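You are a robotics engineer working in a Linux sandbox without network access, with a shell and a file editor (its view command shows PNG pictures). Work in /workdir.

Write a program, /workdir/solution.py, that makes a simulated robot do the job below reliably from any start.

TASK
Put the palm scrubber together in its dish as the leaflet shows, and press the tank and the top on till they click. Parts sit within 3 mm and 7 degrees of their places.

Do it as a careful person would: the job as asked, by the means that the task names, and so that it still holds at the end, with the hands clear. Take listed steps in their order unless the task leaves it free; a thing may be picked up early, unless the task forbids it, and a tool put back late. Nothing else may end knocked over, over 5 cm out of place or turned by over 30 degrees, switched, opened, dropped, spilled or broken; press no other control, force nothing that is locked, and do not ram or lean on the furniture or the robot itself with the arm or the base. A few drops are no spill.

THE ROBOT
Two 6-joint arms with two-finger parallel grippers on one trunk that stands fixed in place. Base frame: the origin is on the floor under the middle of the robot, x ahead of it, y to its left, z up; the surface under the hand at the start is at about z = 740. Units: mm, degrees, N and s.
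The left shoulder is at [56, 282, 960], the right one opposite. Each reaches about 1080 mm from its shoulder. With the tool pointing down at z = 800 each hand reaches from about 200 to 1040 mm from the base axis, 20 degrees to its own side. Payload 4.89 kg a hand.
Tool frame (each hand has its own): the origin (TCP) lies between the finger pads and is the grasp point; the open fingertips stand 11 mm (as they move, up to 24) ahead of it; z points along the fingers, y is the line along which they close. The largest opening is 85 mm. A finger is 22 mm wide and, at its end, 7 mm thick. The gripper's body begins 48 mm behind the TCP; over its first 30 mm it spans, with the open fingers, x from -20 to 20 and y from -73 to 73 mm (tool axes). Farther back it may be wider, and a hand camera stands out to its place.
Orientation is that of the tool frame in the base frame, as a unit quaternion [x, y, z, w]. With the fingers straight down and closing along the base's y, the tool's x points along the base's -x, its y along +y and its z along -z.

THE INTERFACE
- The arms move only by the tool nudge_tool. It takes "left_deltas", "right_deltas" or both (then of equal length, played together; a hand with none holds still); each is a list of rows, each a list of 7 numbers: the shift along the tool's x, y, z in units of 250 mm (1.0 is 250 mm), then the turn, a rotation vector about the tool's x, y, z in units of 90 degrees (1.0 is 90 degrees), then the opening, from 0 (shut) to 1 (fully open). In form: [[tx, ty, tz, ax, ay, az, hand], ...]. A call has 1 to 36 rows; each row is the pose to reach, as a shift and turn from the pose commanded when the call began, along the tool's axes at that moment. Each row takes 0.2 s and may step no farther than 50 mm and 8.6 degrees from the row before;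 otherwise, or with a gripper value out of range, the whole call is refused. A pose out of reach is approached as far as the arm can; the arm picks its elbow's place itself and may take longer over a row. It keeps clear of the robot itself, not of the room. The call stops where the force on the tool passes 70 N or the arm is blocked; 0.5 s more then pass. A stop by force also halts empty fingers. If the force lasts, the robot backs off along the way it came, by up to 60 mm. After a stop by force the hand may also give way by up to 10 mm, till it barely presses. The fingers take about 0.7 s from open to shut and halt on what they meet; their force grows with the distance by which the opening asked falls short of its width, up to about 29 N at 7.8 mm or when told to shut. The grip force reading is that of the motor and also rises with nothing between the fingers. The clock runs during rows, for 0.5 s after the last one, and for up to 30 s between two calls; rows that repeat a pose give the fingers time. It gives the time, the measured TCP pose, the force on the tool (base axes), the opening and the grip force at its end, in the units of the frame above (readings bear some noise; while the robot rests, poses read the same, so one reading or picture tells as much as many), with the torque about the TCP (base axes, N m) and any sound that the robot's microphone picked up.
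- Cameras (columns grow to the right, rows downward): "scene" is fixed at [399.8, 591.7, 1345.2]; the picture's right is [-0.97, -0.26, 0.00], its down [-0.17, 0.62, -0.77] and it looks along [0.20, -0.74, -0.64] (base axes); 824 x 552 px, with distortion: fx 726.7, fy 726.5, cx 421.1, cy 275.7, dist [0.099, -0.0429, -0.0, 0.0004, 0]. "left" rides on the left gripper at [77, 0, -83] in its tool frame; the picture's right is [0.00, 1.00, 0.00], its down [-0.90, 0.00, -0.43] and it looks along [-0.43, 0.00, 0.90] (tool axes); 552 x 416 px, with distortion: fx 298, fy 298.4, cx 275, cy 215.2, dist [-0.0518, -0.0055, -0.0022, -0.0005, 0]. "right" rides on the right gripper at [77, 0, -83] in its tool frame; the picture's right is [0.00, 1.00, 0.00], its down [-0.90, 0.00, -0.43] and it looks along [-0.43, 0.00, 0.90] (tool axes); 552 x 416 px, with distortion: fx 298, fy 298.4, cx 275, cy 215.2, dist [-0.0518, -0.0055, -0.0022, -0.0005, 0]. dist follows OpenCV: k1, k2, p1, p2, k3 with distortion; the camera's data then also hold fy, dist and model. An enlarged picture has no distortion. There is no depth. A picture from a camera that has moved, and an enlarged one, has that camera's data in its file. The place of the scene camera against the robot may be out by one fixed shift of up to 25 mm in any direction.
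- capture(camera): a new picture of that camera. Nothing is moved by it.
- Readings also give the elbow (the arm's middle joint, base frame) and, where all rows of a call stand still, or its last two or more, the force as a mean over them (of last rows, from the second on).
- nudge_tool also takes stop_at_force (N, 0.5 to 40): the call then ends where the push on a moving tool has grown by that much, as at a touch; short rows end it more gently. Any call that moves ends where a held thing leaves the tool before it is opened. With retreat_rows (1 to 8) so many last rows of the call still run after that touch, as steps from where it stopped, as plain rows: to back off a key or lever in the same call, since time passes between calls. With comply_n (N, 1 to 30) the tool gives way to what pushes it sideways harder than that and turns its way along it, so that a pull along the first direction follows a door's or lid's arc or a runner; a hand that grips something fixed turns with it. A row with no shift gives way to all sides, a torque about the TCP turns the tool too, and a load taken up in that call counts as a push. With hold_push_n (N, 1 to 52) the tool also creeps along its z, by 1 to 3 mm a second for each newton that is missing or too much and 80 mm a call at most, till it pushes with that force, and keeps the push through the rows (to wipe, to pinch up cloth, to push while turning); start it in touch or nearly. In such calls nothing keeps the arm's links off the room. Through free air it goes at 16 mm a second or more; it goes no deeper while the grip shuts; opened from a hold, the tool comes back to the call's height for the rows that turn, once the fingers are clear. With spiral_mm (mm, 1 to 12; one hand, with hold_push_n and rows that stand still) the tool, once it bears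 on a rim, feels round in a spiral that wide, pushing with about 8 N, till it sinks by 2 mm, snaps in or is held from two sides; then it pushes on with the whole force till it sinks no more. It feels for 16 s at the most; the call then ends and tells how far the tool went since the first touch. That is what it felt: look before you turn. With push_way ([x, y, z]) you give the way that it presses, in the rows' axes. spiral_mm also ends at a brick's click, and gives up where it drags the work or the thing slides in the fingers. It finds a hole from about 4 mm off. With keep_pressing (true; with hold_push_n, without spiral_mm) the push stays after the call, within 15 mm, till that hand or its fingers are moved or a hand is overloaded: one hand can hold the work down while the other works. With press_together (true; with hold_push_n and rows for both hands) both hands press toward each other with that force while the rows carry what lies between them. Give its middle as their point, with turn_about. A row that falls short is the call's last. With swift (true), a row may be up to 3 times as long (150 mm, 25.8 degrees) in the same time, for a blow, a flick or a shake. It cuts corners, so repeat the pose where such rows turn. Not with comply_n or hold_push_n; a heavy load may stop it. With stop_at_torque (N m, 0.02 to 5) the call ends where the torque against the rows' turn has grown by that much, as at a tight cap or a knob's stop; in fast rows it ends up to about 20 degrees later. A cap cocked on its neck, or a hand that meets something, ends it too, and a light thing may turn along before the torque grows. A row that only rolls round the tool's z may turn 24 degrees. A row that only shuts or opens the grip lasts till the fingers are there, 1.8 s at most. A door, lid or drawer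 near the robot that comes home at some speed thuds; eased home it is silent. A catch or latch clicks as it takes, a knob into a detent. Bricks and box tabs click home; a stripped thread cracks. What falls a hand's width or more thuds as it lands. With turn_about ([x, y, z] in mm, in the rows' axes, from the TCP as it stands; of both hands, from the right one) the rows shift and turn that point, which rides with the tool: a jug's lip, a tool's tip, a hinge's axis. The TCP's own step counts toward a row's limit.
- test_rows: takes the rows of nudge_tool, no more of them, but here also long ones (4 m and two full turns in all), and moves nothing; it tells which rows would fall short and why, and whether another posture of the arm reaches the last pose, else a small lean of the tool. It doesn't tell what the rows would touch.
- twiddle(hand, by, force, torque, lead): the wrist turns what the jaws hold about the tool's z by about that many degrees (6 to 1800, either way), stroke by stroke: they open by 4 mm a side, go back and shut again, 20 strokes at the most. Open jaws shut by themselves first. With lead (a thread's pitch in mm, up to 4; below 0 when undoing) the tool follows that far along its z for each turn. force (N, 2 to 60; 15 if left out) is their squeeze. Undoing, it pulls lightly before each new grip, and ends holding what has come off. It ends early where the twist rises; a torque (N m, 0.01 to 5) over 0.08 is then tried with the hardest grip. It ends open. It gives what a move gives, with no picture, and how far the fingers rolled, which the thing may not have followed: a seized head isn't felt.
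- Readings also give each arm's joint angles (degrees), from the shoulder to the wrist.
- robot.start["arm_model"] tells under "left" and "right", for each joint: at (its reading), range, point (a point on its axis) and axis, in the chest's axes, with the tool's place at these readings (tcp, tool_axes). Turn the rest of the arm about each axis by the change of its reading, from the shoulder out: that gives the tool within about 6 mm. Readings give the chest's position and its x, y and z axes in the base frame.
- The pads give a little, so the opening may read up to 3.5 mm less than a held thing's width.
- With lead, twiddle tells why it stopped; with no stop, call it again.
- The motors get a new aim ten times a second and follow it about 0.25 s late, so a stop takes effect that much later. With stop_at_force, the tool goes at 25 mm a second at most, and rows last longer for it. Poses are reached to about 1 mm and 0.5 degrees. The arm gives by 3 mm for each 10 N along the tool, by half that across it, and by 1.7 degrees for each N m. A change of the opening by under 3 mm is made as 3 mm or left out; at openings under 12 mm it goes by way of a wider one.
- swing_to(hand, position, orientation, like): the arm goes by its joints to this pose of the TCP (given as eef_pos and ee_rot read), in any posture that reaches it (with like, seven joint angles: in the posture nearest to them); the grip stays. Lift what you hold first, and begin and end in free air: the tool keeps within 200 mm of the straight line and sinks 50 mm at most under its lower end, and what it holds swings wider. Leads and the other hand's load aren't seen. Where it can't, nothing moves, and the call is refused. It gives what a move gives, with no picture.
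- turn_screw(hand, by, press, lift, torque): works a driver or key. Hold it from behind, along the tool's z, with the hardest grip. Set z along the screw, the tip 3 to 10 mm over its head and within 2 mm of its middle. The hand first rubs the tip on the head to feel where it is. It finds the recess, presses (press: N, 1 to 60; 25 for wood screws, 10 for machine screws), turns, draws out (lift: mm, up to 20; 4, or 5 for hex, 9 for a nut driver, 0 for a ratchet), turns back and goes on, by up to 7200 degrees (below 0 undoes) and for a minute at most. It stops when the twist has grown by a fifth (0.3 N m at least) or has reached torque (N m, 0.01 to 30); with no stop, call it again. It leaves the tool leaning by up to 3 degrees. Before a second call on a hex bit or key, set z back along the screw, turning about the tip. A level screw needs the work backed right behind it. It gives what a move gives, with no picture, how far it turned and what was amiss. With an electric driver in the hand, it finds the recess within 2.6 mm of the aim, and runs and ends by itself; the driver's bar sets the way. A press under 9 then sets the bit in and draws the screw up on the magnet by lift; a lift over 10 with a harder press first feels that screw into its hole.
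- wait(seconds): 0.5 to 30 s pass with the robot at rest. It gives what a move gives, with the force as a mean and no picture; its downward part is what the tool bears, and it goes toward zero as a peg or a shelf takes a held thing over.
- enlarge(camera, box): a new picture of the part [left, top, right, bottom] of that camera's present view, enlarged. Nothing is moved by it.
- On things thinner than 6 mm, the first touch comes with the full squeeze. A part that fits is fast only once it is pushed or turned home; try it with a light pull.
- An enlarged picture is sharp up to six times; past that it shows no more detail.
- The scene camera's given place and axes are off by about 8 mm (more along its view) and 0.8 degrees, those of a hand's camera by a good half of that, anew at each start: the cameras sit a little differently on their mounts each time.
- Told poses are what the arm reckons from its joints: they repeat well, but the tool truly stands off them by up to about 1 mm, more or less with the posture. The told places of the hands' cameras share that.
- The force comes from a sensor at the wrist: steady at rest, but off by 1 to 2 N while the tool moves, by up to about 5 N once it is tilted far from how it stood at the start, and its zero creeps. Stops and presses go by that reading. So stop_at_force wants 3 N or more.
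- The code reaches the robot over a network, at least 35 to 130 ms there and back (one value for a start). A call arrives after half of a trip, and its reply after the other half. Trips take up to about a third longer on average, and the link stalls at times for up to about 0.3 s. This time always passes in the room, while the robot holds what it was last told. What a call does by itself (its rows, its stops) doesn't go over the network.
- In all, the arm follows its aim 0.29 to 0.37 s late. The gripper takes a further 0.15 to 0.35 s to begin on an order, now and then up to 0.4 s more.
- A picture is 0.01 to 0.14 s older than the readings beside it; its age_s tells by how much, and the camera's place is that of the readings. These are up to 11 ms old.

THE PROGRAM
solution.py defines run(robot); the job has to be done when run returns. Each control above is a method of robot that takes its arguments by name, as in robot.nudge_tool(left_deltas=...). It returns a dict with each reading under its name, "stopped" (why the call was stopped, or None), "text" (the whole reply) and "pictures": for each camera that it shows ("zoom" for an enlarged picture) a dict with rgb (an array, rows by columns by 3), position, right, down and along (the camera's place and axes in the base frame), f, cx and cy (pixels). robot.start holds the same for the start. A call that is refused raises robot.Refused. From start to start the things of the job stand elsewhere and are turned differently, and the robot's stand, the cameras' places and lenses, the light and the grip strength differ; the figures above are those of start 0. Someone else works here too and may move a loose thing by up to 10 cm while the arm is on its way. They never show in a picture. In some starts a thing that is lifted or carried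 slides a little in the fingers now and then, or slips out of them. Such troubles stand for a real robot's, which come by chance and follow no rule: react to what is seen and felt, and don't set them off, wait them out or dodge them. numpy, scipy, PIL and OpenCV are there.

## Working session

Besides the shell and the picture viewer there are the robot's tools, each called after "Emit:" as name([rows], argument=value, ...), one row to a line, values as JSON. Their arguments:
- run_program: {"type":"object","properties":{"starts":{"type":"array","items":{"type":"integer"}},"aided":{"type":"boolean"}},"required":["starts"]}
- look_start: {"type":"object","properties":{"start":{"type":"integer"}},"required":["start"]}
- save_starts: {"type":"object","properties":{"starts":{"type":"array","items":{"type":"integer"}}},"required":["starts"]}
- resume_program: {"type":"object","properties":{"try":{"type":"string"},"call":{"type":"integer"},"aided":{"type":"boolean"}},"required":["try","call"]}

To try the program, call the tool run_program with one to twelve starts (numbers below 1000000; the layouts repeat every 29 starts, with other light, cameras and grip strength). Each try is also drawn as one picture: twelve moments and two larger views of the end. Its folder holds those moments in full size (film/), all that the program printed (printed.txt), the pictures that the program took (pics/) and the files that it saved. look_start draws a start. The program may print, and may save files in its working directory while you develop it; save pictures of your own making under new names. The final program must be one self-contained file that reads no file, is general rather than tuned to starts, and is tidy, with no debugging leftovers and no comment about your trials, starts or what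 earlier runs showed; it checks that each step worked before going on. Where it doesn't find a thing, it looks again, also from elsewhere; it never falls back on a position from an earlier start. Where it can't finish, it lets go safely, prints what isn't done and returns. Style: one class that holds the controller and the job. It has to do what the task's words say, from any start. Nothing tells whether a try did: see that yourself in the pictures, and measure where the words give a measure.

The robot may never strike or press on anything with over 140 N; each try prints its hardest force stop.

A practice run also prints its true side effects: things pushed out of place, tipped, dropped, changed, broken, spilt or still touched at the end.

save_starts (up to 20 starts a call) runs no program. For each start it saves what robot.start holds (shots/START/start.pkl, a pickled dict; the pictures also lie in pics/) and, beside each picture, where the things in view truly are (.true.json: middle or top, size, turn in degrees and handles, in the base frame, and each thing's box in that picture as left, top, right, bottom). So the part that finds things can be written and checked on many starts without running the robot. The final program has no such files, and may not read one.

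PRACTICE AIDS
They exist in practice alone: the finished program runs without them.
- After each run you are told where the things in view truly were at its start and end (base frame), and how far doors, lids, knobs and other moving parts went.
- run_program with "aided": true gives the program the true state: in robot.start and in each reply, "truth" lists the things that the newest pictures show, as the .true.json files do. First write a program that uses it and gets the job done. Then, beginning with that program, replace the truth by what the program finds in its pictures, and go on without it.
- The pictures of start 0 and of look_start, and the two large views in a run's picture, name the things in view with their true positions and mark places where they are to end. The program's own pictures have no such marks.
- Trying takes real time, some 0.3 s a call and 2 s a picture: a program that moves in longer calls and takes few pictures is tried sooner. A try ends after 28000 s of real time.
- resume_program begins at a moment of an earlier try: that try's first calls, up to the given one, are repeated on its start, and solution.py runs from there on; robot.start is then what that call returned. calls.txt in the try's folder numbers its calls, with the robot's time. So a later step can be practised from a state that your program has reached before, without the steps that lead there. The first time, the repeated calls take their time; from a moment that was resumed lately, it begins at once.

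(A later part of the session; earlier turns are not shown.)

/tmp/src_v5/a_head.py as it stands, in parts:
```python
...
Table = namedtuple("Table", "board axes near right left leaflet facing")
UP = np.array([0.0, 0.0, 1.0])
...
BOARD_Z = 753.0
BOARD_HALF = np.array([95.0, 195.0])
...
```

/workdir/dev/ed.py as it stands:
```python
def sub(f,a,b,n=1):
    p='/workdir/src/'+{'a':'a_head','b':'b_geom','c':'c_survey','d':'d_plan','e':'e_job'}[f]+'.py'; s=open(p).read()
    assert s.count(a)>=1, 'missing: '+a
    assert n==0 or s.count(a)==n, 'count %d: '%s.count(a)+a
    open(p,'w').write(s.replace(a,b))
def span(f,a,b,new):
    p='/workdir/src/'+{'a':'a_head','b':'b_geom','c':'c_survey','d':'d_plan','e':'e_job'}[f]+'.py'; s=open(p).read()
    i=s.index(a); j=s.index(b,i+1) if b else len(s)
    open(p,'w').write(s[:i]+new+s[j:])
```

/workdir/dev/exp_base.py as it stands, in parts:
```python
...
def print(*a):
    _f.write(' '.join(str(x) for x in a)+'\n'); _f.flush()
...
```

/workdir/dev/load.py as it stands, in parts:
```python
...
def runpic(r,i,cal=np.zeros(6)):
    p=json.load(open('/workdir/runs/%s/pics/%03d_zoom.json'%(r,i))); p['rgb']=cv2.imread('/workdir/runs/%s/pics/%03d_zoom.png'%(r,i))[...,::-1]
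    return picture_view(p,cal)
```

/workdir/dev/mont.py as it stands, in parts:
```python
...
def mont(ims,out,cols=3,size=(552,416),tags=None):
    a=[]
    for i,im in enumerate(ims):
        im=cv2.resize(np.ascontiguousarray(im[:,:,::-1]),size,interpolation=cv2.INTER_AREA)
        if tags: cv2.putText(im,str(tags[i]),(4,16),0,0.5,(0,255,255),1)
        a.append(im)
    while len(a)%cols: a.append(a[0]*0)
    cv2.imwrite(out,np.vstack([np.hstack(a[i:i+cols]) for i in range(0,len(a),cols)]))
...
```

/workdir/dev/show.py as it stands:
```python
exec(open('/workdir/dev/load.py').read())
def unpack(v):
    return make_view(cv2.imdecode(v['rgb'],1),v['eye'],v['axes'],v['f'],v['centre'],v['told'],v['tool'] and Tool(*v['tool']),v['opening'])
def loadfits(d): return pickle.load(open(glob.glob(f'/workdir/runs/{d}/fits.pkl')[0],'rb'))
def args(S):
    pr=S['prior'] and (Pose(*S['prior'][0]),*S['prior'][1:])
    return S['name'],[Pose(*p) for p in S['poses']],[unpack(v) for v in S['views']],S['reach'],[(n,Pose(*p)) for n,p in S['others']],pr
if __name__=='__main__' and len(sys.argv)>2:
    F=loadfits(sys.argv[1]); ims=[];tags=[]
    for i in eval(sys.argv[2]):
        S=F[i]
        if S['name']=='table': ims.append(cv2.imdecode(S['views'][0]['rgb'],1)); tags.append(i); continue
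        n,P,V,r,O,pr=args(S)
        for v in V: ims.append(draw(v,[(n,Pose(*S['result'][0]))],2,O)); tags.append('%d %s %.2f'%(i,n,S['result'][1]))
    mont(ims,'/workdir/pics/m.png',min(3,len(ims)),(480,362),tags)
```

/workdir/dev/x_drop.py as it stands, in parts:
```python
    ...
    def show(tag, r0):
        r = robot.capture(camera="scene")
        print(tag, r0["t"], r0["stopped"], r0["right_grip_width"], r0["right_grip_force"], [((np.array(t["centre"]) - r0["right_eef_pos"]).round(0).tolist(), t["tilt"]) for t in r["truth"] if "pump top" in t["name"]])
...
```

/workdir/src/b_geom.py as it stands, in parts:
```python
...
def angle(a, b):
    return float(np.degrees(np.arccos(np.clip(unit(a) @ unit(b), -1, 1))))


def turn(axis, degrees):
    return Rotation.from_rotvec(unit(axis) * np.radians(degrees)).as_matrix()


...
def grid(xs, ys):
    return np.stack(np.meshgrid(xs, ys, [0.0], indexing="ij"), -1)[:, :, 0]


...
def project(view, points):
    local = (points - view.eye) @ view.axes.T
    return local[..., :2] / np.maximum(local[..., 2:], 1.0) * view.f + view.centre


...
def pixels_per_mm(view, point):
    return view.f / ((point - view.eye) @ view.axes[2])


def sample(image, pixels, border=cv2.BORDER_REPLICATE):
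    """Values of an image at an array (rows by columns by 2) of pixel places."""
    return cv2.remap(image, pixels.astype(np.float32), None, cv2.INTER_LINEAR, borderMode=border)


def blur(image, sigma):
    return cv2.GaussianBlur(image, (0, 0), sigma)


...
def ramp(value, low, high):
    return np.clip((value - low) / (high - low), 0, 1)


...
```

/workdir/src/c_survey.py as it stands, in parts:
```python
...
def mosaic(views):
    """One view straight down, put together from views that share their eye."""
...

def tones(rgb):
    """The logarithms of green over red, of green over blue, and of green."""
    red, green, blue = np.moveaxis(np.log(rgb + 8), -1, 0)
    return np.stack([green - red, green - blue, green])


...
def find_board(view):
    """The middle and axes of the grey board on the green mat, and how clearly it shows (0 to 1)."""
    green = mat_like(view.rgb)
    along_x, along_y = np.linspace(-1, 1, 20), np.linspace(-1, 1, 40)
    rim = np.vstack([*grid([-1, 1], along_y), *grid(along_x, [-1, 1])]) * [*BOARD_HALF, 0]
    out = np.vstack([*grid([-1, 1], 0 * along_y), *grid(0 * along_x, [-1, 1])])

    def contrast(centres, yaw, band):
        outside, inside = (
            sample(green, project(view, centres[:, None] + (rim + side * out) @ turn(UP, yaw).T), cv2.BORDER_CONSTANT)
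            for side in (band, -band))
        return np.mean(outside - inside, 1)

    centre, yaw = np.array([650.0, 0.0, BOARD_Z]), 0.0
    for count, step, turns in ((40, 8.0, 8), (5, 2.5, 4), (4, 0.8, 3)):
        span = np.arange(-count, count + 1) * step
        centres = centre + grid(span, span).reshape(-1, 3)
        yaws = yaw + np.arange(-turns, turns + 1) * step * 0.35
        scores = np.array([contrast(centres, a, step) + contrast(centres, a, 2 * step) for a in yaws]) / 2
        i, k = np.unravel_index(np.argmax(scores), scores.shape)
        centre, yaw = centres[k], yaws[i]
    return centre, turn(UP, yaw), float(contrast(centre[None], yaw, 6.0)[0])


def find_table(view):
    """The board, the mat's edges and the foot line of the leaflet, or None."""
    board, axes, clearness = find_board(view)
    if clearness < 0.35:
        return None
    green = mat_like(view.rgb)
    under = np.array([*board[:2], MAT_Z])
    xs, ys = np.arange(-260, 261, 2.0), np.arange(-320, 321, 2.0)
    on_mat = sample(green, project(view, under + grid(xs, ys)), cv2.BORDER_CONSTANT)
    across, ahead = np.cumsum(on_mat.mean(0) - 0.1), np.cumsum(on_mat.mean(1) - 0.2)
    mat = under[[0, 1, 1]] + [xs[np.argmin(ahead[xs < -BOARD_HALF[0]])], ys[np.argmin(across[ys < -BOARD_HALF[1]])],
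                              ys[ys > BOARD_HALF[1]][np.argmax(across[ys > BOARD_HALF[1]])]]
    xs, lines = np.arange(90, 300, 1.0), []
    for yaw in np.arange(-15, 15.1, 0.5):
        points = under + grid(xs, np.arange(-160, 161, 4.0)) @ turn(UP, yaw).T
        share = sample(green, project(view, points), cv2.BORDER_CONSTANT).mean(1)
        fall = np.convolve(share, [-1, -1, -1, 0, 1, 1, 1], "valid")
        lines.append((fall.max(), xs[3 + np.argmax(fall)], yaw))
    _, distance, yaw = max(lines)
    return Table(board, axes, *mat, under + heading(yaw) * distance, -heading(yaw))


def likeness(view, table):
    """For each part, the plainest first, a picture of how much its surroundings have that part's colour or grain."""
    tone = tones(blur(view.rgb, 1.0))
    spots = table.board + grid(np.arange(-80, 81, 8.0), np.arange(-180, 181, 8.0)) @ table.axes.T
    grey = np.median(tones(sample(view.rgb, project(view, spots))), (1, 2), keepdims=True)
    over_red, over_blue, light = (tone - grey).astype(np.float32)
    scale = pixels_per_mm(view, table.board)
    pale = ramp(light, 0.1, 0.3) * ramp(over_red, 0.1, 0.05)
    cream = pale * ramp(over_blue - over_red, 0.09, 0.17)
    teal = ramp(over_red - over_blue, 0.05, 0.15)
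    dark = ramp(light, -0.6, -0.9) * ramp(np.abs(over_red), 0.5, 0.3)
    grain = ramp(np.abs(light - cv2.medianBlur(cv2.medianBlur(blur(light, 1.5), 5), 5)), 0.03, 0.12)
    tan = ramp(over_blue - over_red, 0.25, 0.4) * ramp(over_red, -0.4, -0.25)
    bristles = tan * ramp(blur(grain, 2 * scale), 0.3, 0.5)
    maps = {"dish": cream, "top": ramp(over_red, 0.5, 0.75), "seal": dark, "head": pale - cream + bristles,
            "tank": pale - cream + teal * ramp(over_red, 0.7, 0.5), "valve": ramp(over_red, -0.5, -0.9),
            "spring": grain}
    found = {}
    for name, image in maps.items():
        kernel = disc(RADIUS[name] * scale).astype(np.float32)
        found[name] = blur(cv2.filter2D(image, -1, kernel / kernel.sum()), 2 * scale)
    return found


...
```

View /workdir/pics/m.png

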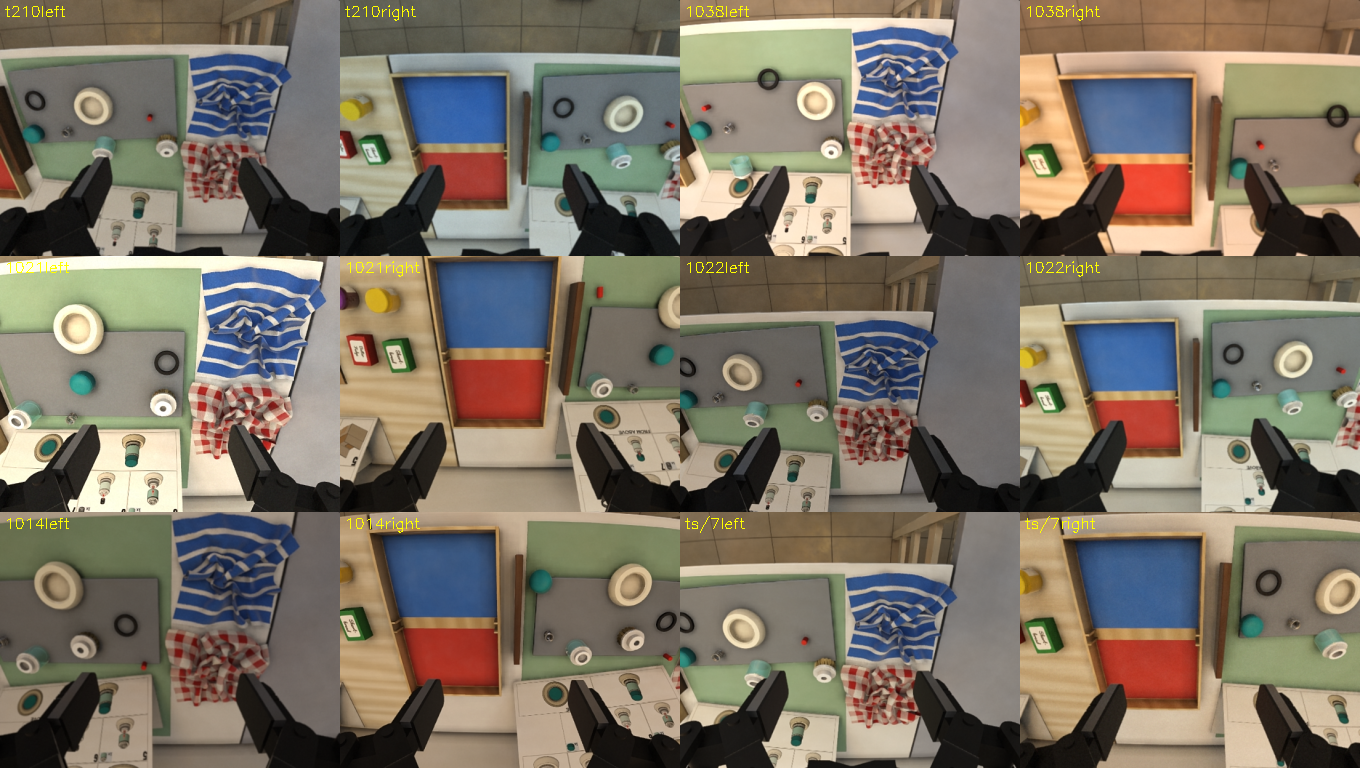

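```bash
cd /workdir && cat > dev/t25.py <<'E'
import sys; A=sys.argv[1:]; sys.argv=['x']
__name__='x'; exec(open('/workdir/dev/show.py').read())
R=np.load('/tmp/R.npy')
for k,n in enumerate(['cool','green','light','noise','sharp','sat']):
    o=np.argsort(R[:,k+3]); f=lambda i:'%d%s%s:%.2f'%(R[i,0],'L' if R[i,1]>0 else 'R','*'*int(R[i,2]),R[i,k+3])
    print(n,*map(f,o[:4]),'|',*map(f,o[-5:]))
M=[]
for f in sorted(glob.glob('/workdir/runs/0[234]*/fits.pkl')):
    r=f.split('/')[-2]
    if r[:3] not in ('022','023','030','031','033','040','041'): continue
    T=[S for S in loadfits(r) if S['name']=='table'][:2]
    for S in T: M.append((r,S))
pickle.dump(M,open('/tmp/mosaics.pkl','wb')); D=[]
for r,S in M:
    v=unpack(S['views'][0]); t=Table(*S['result'])
    along_x, along_y = np.linspace(-1, 1, 20), np.linspace(-1, 1, 40)
    rim = np.vstack([*grid([-1, 1], along_y), *grid(along_x, [-1, 1])]) * [*BOARD_HALF, 0]
    out = np.vstack([*grid([-1, 1], 0 * along_y), *grid(0 * along_x, [-1, 1])])
    o,i=(tones(sample(blur(v.rgb,1),project(v,t.board+(rim+s*out)[None]@t.axes.T)))[:,0] for s in (6,-6))
    D.append(np.percentile(o-i,[20,50,80],axis=1).T.ravel())
print(len(M)); print(np.percentile(D,[0,10,50,90,100],axis=0))
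E
python3 dev/t25.py
```

```text
cool 1043R:-0.48 1038R*:-0.29 1028L:-0.26 1092L:-0.25 | 1063L:-0.03 1022R*:-0.02 1R:-0.01 1011L:0.02 1071L:0.09
green 1043R:-0.04 1076R:-0.03 1017L*:-0.03 1044R:-0.03 | 1047L*:0.08 1019R:0.08 1020L*:0.09 1063L:0.09 1089R:0.10
light 1045R:4.50 1014L*:4.52 1018R:4.52 13R*:4.53 | 1061L*:4.97 1076R:5.03 1038L:5.04 1021L*:5.05 4R:5.28
noise 1056L*:0.70 1067L:0.75 1015L*:0.77 1007R:0.78 | 1040R*:2.85 1075L*:2.88 1069R*:2.92 1025R:2.99 1039L:3.04
sharp 1012R*:0.57 1067L:0.58 1033L*:0.58 1088L*:0.58 | 10R:0.80 1041R*:0.81 1016R:0.81 1030R:0.84 1032R:0.84
sat 0L*:0.00 1L*:0.00 3L*:0.00 2R:0.00 | 1038R*:6.63 1038L:7.88 1021L*:14.39 1076R:16.56 4R:34.88
70
[[-0.    0.12  0.14  0.01  0.19  0.21 -0.18 -0.    0.12]
 [ 0.01  0.14  0.15  0.03  0.2   0.22 -0.07  0.07  0.18]
 [ 0.09  0.15  0.16  0.13  0.22  0.23  0.    0.11  0.22]
 [ 0.14  0.15  0.17  0.2   0.22  0.24  0.06  0.18  0.27]
 [ 0.14  0.16  0.17  0.22  0.23  0.25  0.1   0.22  0.31]]
```

```bash
cd /workdir && python3 - <<'E'
exec(open('dev/ed.py').read())
span('c','def tones(rgb):','''    centre, yaw = np.array([650.0''','''def tones(view):
    """For each pixel, the logarithms of green over red, of green over blue, and of green.

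    A colour cast or another exposure shifts them all alike, so only differences of tone are used.
    """
    red, green, blue = np.moveaxis(np.log(blur(view.rgb, 1.0) + 8), -1, 0)
    return np.dstack([green - red, green - blue, green])


def against_board(view, board, axes):
    """The tones of a view, less that of the grey board."""
    tone = tones(view)
    spots = board + grid(np.arange(-80, 81, 8.0), np.arange(-180, 181, 8.0)) @ axes.T
    return tone - np.median(sample(tone, project(view, spots)), (0, 1))


def mat_like(difference):
    """How much a difference of tone is that between the green mat and the board."""
    over_red, over_blue, light = np.moveaxis(difference, -1, 0)
    return (ramp(over_red + over_blue, 0.12, 0.24) * ramp(over_red + over_blue, 0.8, 0.6) * ramp(over_red, 0.01, 0.05)
            * ramp(over_red - over_blue, 0.27, 0.17) * ramp(light, -1.1, -0.7))


def find_board(view):
    """The middle and axes of the grey board on the green mat, and how clearly it shows (0 to 1)."""
    tone = tones(view)
    along_x, along_y = np.linspace(-1, 1, 15), np.linspace(-1, 1, 30)
    rim = np.vstack([*grid([-1, 1], along_y), *grid(along_x, [-1, 1])]) * [*BOARD_HALF, 0]
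    out = np.vstack([*grid([-1, 1], 0 * along_y), *grid(0 * along_x, [-1, 1])])

    def contrast(centres, yaw, band):
        outside, inside = (sample(tone, project(view, centres[:, None] + (rim + side * out) @ turn(UP, yaw).T))
                           for side in (band, -band))
        return np.mean(mat_like(outside - inside), 1)

''')
sub('c','''    green = mat_like(view.rgb)
''','''    green = mat_like(against_board(view, board, axes))
''')
span('c','''    tone = tones(blur(view.rgb, 1.0))''','''    scale = pixels_per_mm(view, table.board)''','''    over_red, over_blue, light = cv2.split(against_board(view, table.board, table.axes))
''')
E
cat > dev/t26.py <<'E'
import sys; A=sys.argv[1:]; sys.argv=['x']
__name__='x'; exec(open('/workdir/dev/show.py').read()); __name__='__main__'
from multiprocessing import Pool
cv2.setNumThreads(1)
M=pickle.load(open('/tmp/mosaics.pkl','rb'))
def one(k):
    r,S=M[k]; v=unpack(S['views'][0]); t0=Table(*S['result'])
    g=[(1,1,1),(.8,1,1.25),(1.2,1,.8),(1.5,1.5,1.5),(.6,.6,.6)][k%5]
    v=v._replace(rgb=np.clip(v.rgb*np.float32(g),0,255)); a=time.time(); t=find_table(v); a=time.time()-a
    return [k,find_board(v)[2],a,*(t.board-t0.board)[:2],angle(t.axes[0],t0.axes[0]),t.near-t0.near,t.right-t0.right,t.left-t0.left,t.leaflet[0]-t0.leaflet[0],angle(t.facing,t0.facing)]
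with Pool(2) as P: D=np.array(P.map(one,range(len(M))))
print(np.percentile(D[:,1:],[0,5,50,95,100],axis=0))
for d in D:
    if np.abs(d[3:]).max()>6: print(M[int(d[0])][0],d)
for a in (5,13,21,29,37):
    v=mosaic([runpic('043_start210',i) for i in range(a,a+6)]); t=find_table(v); print(find_board(v)[2],t and np.array([*t.board,t.near,t.right,t.left,*t.leaflet]))
E
python3 dev/t26.py
```

```text
[[  0.64   2.54  -0.9   -6.5    0.   -18.   -14.    -2.    -1.     0.  ]
 [  0.67   2.55  -0.8   -2.92   0.    -1.87  -1.48  -1.36  -0.8    0.  ]
 [  0.79   2.68   0.     0.     0.     0.     0.     0.     0.     0.  ]
 [  0.9    2.91   0.3    0.8    0.28   0.36   1.41   1.26   0.79   0.5 ]
 [  0.99   3.2    3.2    6.8    0.31   2.     2.     2.1    1.     1.  ]]
033_start102 [ 37.    0.8   2.6   0.    0.    0.  -10.  -14.    0.    0.    0. ]
040_start131 [46.    0.64  2.61  0.    6.8   0.    0.   -1.2  -1.2   0.    0.  ]
040_start131 [47.    0.7   2.63  0.   -6.5   0.    0.    1.5  -0.5   0.    0.  ]
041_start124 [ 62.     0.69   2.64   0.    -0.2    0.14 -18.    -0.2   -0.2    0.     0.  ]
0.6579422950744629 [ 613.8   -93.9   753.    501.8  -303.9   126.1   858.67 -117.48  741.  ]
0.5618807673454285 [ 613.8  -101.5   753.    501.8  -307.5   118.5   856.68 -124.89  741.  ]
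0.6666666865348816 [ 612.2  -310.7   753.    500.2  -506.7     9.3   860.05 -302.04  741.  ]
0.41111111640930176 [ 612.5   -93.8   753.    516.5  -303.8   126.2   861.35 -117.76  741.  ]
0.6650227308273315 [ 608.3  -94.7  753.   496.3 -302.7  125.3  721.3  -94.7  741. ]
```

```bash
cd /workdir && python3 - <<'E'
exec(open('dev/ed.py').read())
span('c','def find_board(view):','def find_table(view):','''def best_rim(view, image, rate, centre, yaw, step, count, turns):
    """Among places for the board, `step` mm apart, the one at whose rim the change in an image rates best."""
    along_x, along_y = np.linspace(-1, 1, 15), np.linspace(-1, 1, 30)
    rim = np.vstack([*grid([-1, 1], along_y), *grid(along_x, [-1, 1])]) * [*BOARD_HALF, 0]
    out = np.vstack([*grid([-1, 1], 0 * along_y), *grid(0 * along_x, [-1, 1])])
    span = np.arange(-count, count + 1) * step
    centres = centre + grid(span, span).reshape(-1, 3)
    yaws = yaw + np.arange(-turns, turns + 1) * step * 0.35
    scores = np.zeros((len(yaws), len(centres)))
    for (i, turned), band in product(enumerate(yaws), (step, 2 * step)):
        outside, inside = (sample(image, project(view, centres[:, None] + (rim + side * out) @ turn(UP, turned).T),
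                                  cv2.BORDER_CONSTANT) for side in (band, -band))
        scores[i] += np.mean(rate(outside - inside), 1) / 2
    i, k = np.unravel_index(np.argmax(scores), scores.shape)
    return centres[k], yaws[i], scores[i, k]


def find_board(view):
    """The middle and axes of the grey board on the green mat, and how clearly it shows (0 to 1)."""
    centre, yaw, _ = best_rim(view, tones(view), mat_like, np.array([650.0, 0.0, BOARD_Z]), 0.0, 8.0, 40, 8)
    green = mat_like(against_board(view, centre, turn(UP, yaw)))
    for step, count, turns in ((5.0, 5, 3), (2.5, 4, 3), (0.8, 4, 3), (4.0, 0, 0)):
        centre, yaw, clearness = best_rim(view, green, np.positive, centre, yaw, step, count, turns)
    return centre, turn(UP, yaw), clearness


''')
sub('c','ramp(light, -1.1, -0.7))','ramp(np.abs(light), 1.1, 0.7))')
E
python3 dev/t26.py
```

```text
[[  0.54   2.84  -0.9   -4.8    0.   -18.   -14.    -2.    -1.     0.  ]
 [  0.57   2.9   -0.5   -3.64   0.    -1.7   -1.01  -1.2   -0.8    0.  ]
 [  0.77   3.06   0.     0.     0.     0.     0.     0.     0.     0.  ]
 [  0.89   3.37   0.62   0.85   0.28   1.02   0.8    1.2    0.82   0.5 ]
 [  0.98   3.85   3.2    6.6    0.31   2.     2.     2.     1.3    1.  ]]
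033_start102 [ 37.     0.83   3.03   0.     0.     0.   -10.   -14.     0.     0.     0.  ]
041_start124 [ 62.     0.76   3.14   0.     6.6    0.14 -18.    -1.4    0.6    0.     0.  ]
0.49594396352767944 [ 613.8   -93.8   753.    501.8  -303.8   126.2   858.67 -117.38  741.  ]
0.4653036296367645 [ 613.8  -101.5   753.    501.8  -307.5   118.5   856.68 -124.89  741.  ]
0.4386616349220276 [ 612.9   -88.    753.    500.9  -284.    132.    859.66  -98.77  741.  ]
0.33941616117954254 None
0.4496322572231293 [ 608.3  -94.6  753.   496.3 -302.6  125.4  721.3  -94.6  741. ]
```

```bash
cd /workdir && cat > dev/t20.py <<'E'
import sys; A=sys.argv[1:]; sys.argv=['x']
__name__='x'; exec(open('/workdir/dev/show.py').read())
ims=[]
for v in (mosaic([runpic('043_start210',i) for i in range(5,11)]),unpack(pickle.load(open('/tmp/mosaics.pkl','rb'))[62][1]['views'][0])):
    c,ax,s=find_board(v); T=against_board(v,c,ax); g=mat_like(T)
    a=np.clip(np.dstack([128+300*(T[...,1]-T[...,0]),128+300*(T[...,1]+T[...,0]),128+100*T[...,2]]),0,255).astype(np.uint8); b=np.dstack([g*255]*3).astype(np.uint8)
    cv2.polylines(b,[project(v,c+(np.array([[1,1,0],[1,-1,0],[-1,-1,0],[-1,1,0]])*[*BOARD_HALF,0])@ax.T).astype(np.int32)],True,(255,0,255),2); ims+=[a,b]
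mont(ims,'/workdir/pics/m.png',2,(600,370))
E
python3 dev/t20.py
```

```text
(no output)
```

View /workdir/pics/m.png

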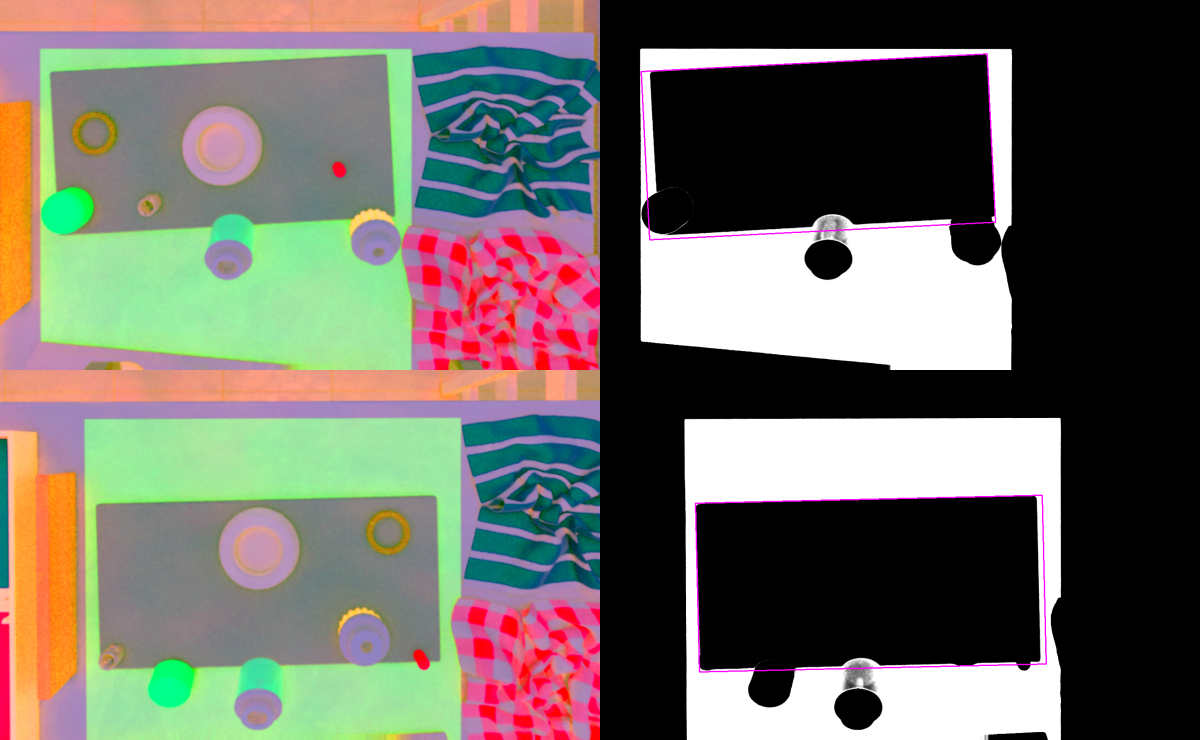

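```bash
cd /workdir && cat src/c_survey.py
```

```text
# ---------------------------------------------------------------- the table seen from above

def mosaic(views):
    """One view straight down, put together from views that share their eye."""
    axes, f, centre, size = np.array([[0.0, 1, 0], [1, 0, 0], [0, 0, -1]]), 900.0, (680, 180), (1360, 840)
    above = views[0]._replace(axes=axes, f=f, centre=np.array(centre))
    points = on_level(above, np.dstack(np.meshgrid(*map(np.arange, size))), BOARD_Z)
    rgb, covered = np.zeros(points.shape), np.zeros(points.shape[:2], bool)
    for view in views:
        tile, seen = sample(view.rgb, project(view, points)), in_sight(view._replace(tool=None), points)
        shared = seen & covered
        exposure = np.median((rgb[shared] + 1) / (tile[shared] + 1), 0) if shared.any() else 1
        rgb[seen & ~covered] = tile[seen & ~covered] * exposure
        covered |= seen
    _, nearest_covered = distance_transform_edt(~covered, return_indices=True)
    return make_view(rgb[tuple(nearest_covered)], above.eye, axes, f, centre)


def tones(view):
    """For each pixel, the logarithms of green over red, of green over blue, and of green.

    A colour cast or another exposure shifts them all alike, so only differences of tone are used.
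    """
    red, green, blue = np.moveaxis(np.log(blur(view.rgb, 1.0) + 8), -1, 0)
    return np.dstack([green - red, green - blue, green])


def against_board(view, board, axes):
    """The tones of a view, less that of the grey board."""
    tone = tones(view)
    spots = board + grid(np.arange(-80, 81, 8.0), np.arange(-180, 181, 8.0)) @ axes.T
    return tone - np.median(sample(tone, project(view, spots)), (0, 1))


def mat_like(difference):
    """How much a difference of tone is that between the green mat and the board."""
    over_red, over_blue, light = np.moveaxis(difference, -1, 0)
    return (ramp(over_red + over_blue, 0.12, 0.24) * ramp(over_red + over_blue, 0.8, 0.6) * ramp(over_red, 0.01, 0.05)
            * ramp(over_red - over_blue, 0.27, 0.17) * ramp(np.abs(light), 1.1, 0.7))


def best_rim(view, image, rate, centre, yaw, step, count, turns):
    """Among places for the board, `step` mm apart, the one at whose rim the change in an image rates best."""
    along_x, along_y = np.linspace(-1, 1, 15), np.linspace(-1, 1, 30)
    rim = np.vstack([*grid([-1, 1], along_y), *grid(along_x, [-1, 1])]) * [*BOARD_HALF, 0]
    out = np.vstack([*grid([-1, 1], 0 * along_y), *grid(0 * along_x, [-1, 1])])
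    span = np.arange(-count, count + 1) * step
    centres = centre + grid(span, span).reshape(-1, 3)
    yaws = yaw + np.arange(-turns, turns + 1) * step * 0.35
    scores = np.zeros((len(yaws), len(centres)))
    for (i, turned), band in product(enumerate(yaws), (step, 2 * step)):
        outside, inside = (sample(image, project(view, centres[:, None] + (rim + side * out) @ turn(UP, turned).T),
                                  cv2.BORDER_CONSTANT) for side in (band, -band))
        scores[i] += np.mean(rate(outside - inside), 1) / 2
    i, k = np.unravel_index(np.argmax(scores), scores.shape)
    return centres[k], yaws[i], scores[i, k]


def find_board(view):
    """The middle and axes of the grey board on the green mat, and how clearly it shows (0 to 1)."""
    centre, yaw, _ = best_rim(view, tones(view), mat_like, np.array([650.0, 0.0, BOARD_Z]), 0.0, 8.0, 40, 8)
    green = mat_like(against_board(view, centre, turn(UP, yaw)))
    for step, count, turns in ((5.0, 5, 3), (2.5, 4, 3), (0.8, 4, 3), (4.0, 0, 0)):
        centre, yaw, clearness = best_rim(view, green, np.positive, centre, yaw, step, count, turns)
    return centre, turn(UP, yaw), clearness


def find_table(view):
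    """The board, the mat's edges and the foot line of the leaflet, or None."""
    board, axes, clearness = find_board(view)
    if clearness < 0.35:
        return None
    green = mat_like(against_board(view, board, axes))
    under = np.array([*board[:2], MAT_Z])
    xs, ys = np.arange(-260, 261, 2.0), np.arange(-320, 321, 2.0)
    on_mat = sample(green, project(view, under + grid(xs, ys)), cv2.BORDER_CONSTANT)
    across, ahead = np.cumsum(on_mat.mean(0) - 0.1), np.cumsum(on_mat.mean(1) - 0.2)
    mat = under[[0, 1, 1]] + [xs[np.argmin(ahead[xs < -BOARD_HALF[0]])], ys[np.argmin(across[ys < -BOARD_HALF[1]])],
                              ys[ys > BOARD_HALF[1]][np.argmax(across[ys > BOARD_HALF[1]])]]
    xs, lines = np.arange(90, 300, 1.0), []
    for yaw in np.arange(-15, 15.1, 0.5):
        points = under + grid(xs, np.arange(-160, 161, 4.0)) @ turn(UP, yaw).T
        share = sample(green, project(view, points), cv2.BORDER_CONSTANT).mean(1)
        fall = np.convolve(share, [-1, -1, -1, 0, 1, 1, 1], "valid")
        lines.append((fall.max(), xs[3 + np.argmax(fall)], yaw))
    _, distance, yaw = max(lines)
    return Table(board, axes, *mat, under + heading(yaw) * distance, -heading(yaw))


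def likeness(view, table):
    """For each part, the plainest first, a picture of how much its surroundings have that part's colour or grain."""
    over_red, over_blue, light = cv2.split(against_board(view, table.board, table.axes))
    scale = pixels_per_mm(view, table.board)
    pale = ramp(light, 0.1, 0.3) * ramp(over_red, 0.1, 0.05)
    cream = pale * ramp(over_blue - over_red, 0.09, 0.17)
    teal = ramp(over_red - over_blue, 0.05, 0.15)
    dark = ramp(light, -0.6, -0.9) * ramp(np.abs(over_red), 0.5, 0.3)
    grain = ramp(np.abs(light - cv2.medianBlur(cv2.medianBlur(blur(light, 1.5), 5), 5)), 0.03, 0.12)
    tan = ramp(over_blue - over_red, 0.25, 0.4) * ramp(over_red, -0.4, -0.25)
    bristles = tan * ramp(blur(grain, 2 * scale), 0.3, 0.5)
    maps = {"dish": cream, "top": ramp(over_red, 0.5, 0.75), "seal": dark, "head": pale - cream + bristles,
            "tank": pale - cream + teal * ramp(over_red, 0.7, 0.5), "valve": ramp(over_red, -0.5, -0.9),
            "spring": grain}
    found = {}
    for name, image in maps.items():
        kernel = disc(RADIUS[name] * scale).astype(np.float32)
        found[name] = blur(cv2.filter2D(image, -1, kernel / kernel.sum()), 2 * scale)
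    return found


def candidates(view, table, likely, name, taken, dish=None):
    """Up to five places that look like a part, and how much so.

    They lie on the mat, away from the parts already `taken`; or, if its pose is given, on and against the dish.
    """
    peaks = (likely > 0.08) & (likely >= cv2.dilate(likely, disc(4)))
    on_dish, on_board, on_mat = (on_level(view, np.argwhere(peaks)[:, ::-1], z + HEIGHT[name] / 2)
                                 for z in (BOARD_Z + HEIGHT["dish"], BOARD_Z, MAT_Z))
    places = on_dish if dish else np.where(board_margin(table, on_board)[:, None] > 0, on_board, on_mat)
    inside = np.min([places[:, 0] - table.near, places[:, 1] - table.right, table.left - places[:, 1]], 0)
    score = likely[peaks] * (0.5 + 0.5 * ramp(inside, 0, 15))
    score *= (inside > -10) & ((places - table.leaflet) @ table.facing > RADIUS[name] * 0.3)
    if dish:
        score *= np.linalg.norm((places - dish.foot)[:, :2], axis=1) < RADIUS["dish"] + RADIUS[name]
    for other, pose in taken.items():
        sight = np.linalg.norm(np.cross(unit(places - view.eye), middle(other, pose) - view.eye), axis=1)
        score *= sight > RADIUS[other] + 3
    for _ in range(5):
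        if score.any():
            place = places[np.argmax(score)]
            yield place, score.max()
            score *= np.linalg.norm(places - place, axis=1) > RADIUS[name]


def find_part(view, name, places, before=None, riders=(), under=()):
    """A part's pose at one of some scored places in a view from above, or None.

    It is preferred where it was `before`. `riders` name the parts that sit on it; it may lie on the parts `under`.
    """
    best = SURE[name] + 0.2, None
    for place, score in places:
        guesses = [about_middle(name, place, axis) for axis in stances(name)]
        hiding = [*under, *((rider, Pose(guesses[0].foot + UP * SEAT[rider], UP)) for rider in riders)]
        pose, share = search(name, guesses, [crop(view, place, RADIUS[name] * 2.2 + 5)], 3 + RADIUS[name] / 2, hiding,
                             (guesses[0], np.eye(3), [50, 50, 10 if under else 1], [1e3] * 3))
        trace("find", name, place, score, share, len(under))
        if name in SMALL or share < SURE[name] * 0.8:
            pose = about_middle(name, place, pose.axis)
        stayed = before is not None and np.linalg.norm(middle(name, pose) - middle(name, before)) < 20
        rank = share + min(score, 0.6) + 0.15 * stayed
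        if share > SURE[name] * 0.65 and rank > best[0]:
            best = rank, pose
    return best[1]


def crop(view, point, half):
    """The part of a view within `half` mm of a point."""
    size = int(2 * half * pixels_per_mm(view, point))
    corner = np.round(project(view, point)) - size // 2
    rgb = sample(view.rgb, corner + np.dstack(np.meshgrid(range(size), range(size))))
    return make_view(rgb, view.eye, view.axes, view.f, view.centre - corner)


def stances(name, step=18):
    """Axes to try for a part that may stand, lean or lie any way."""
    if name == "dish":
        return directions(step, 36)
    return directions(step, 90 if name in REVERSIBLE else 180) + [heading(a) for a in range(3, 360, 6)]
```

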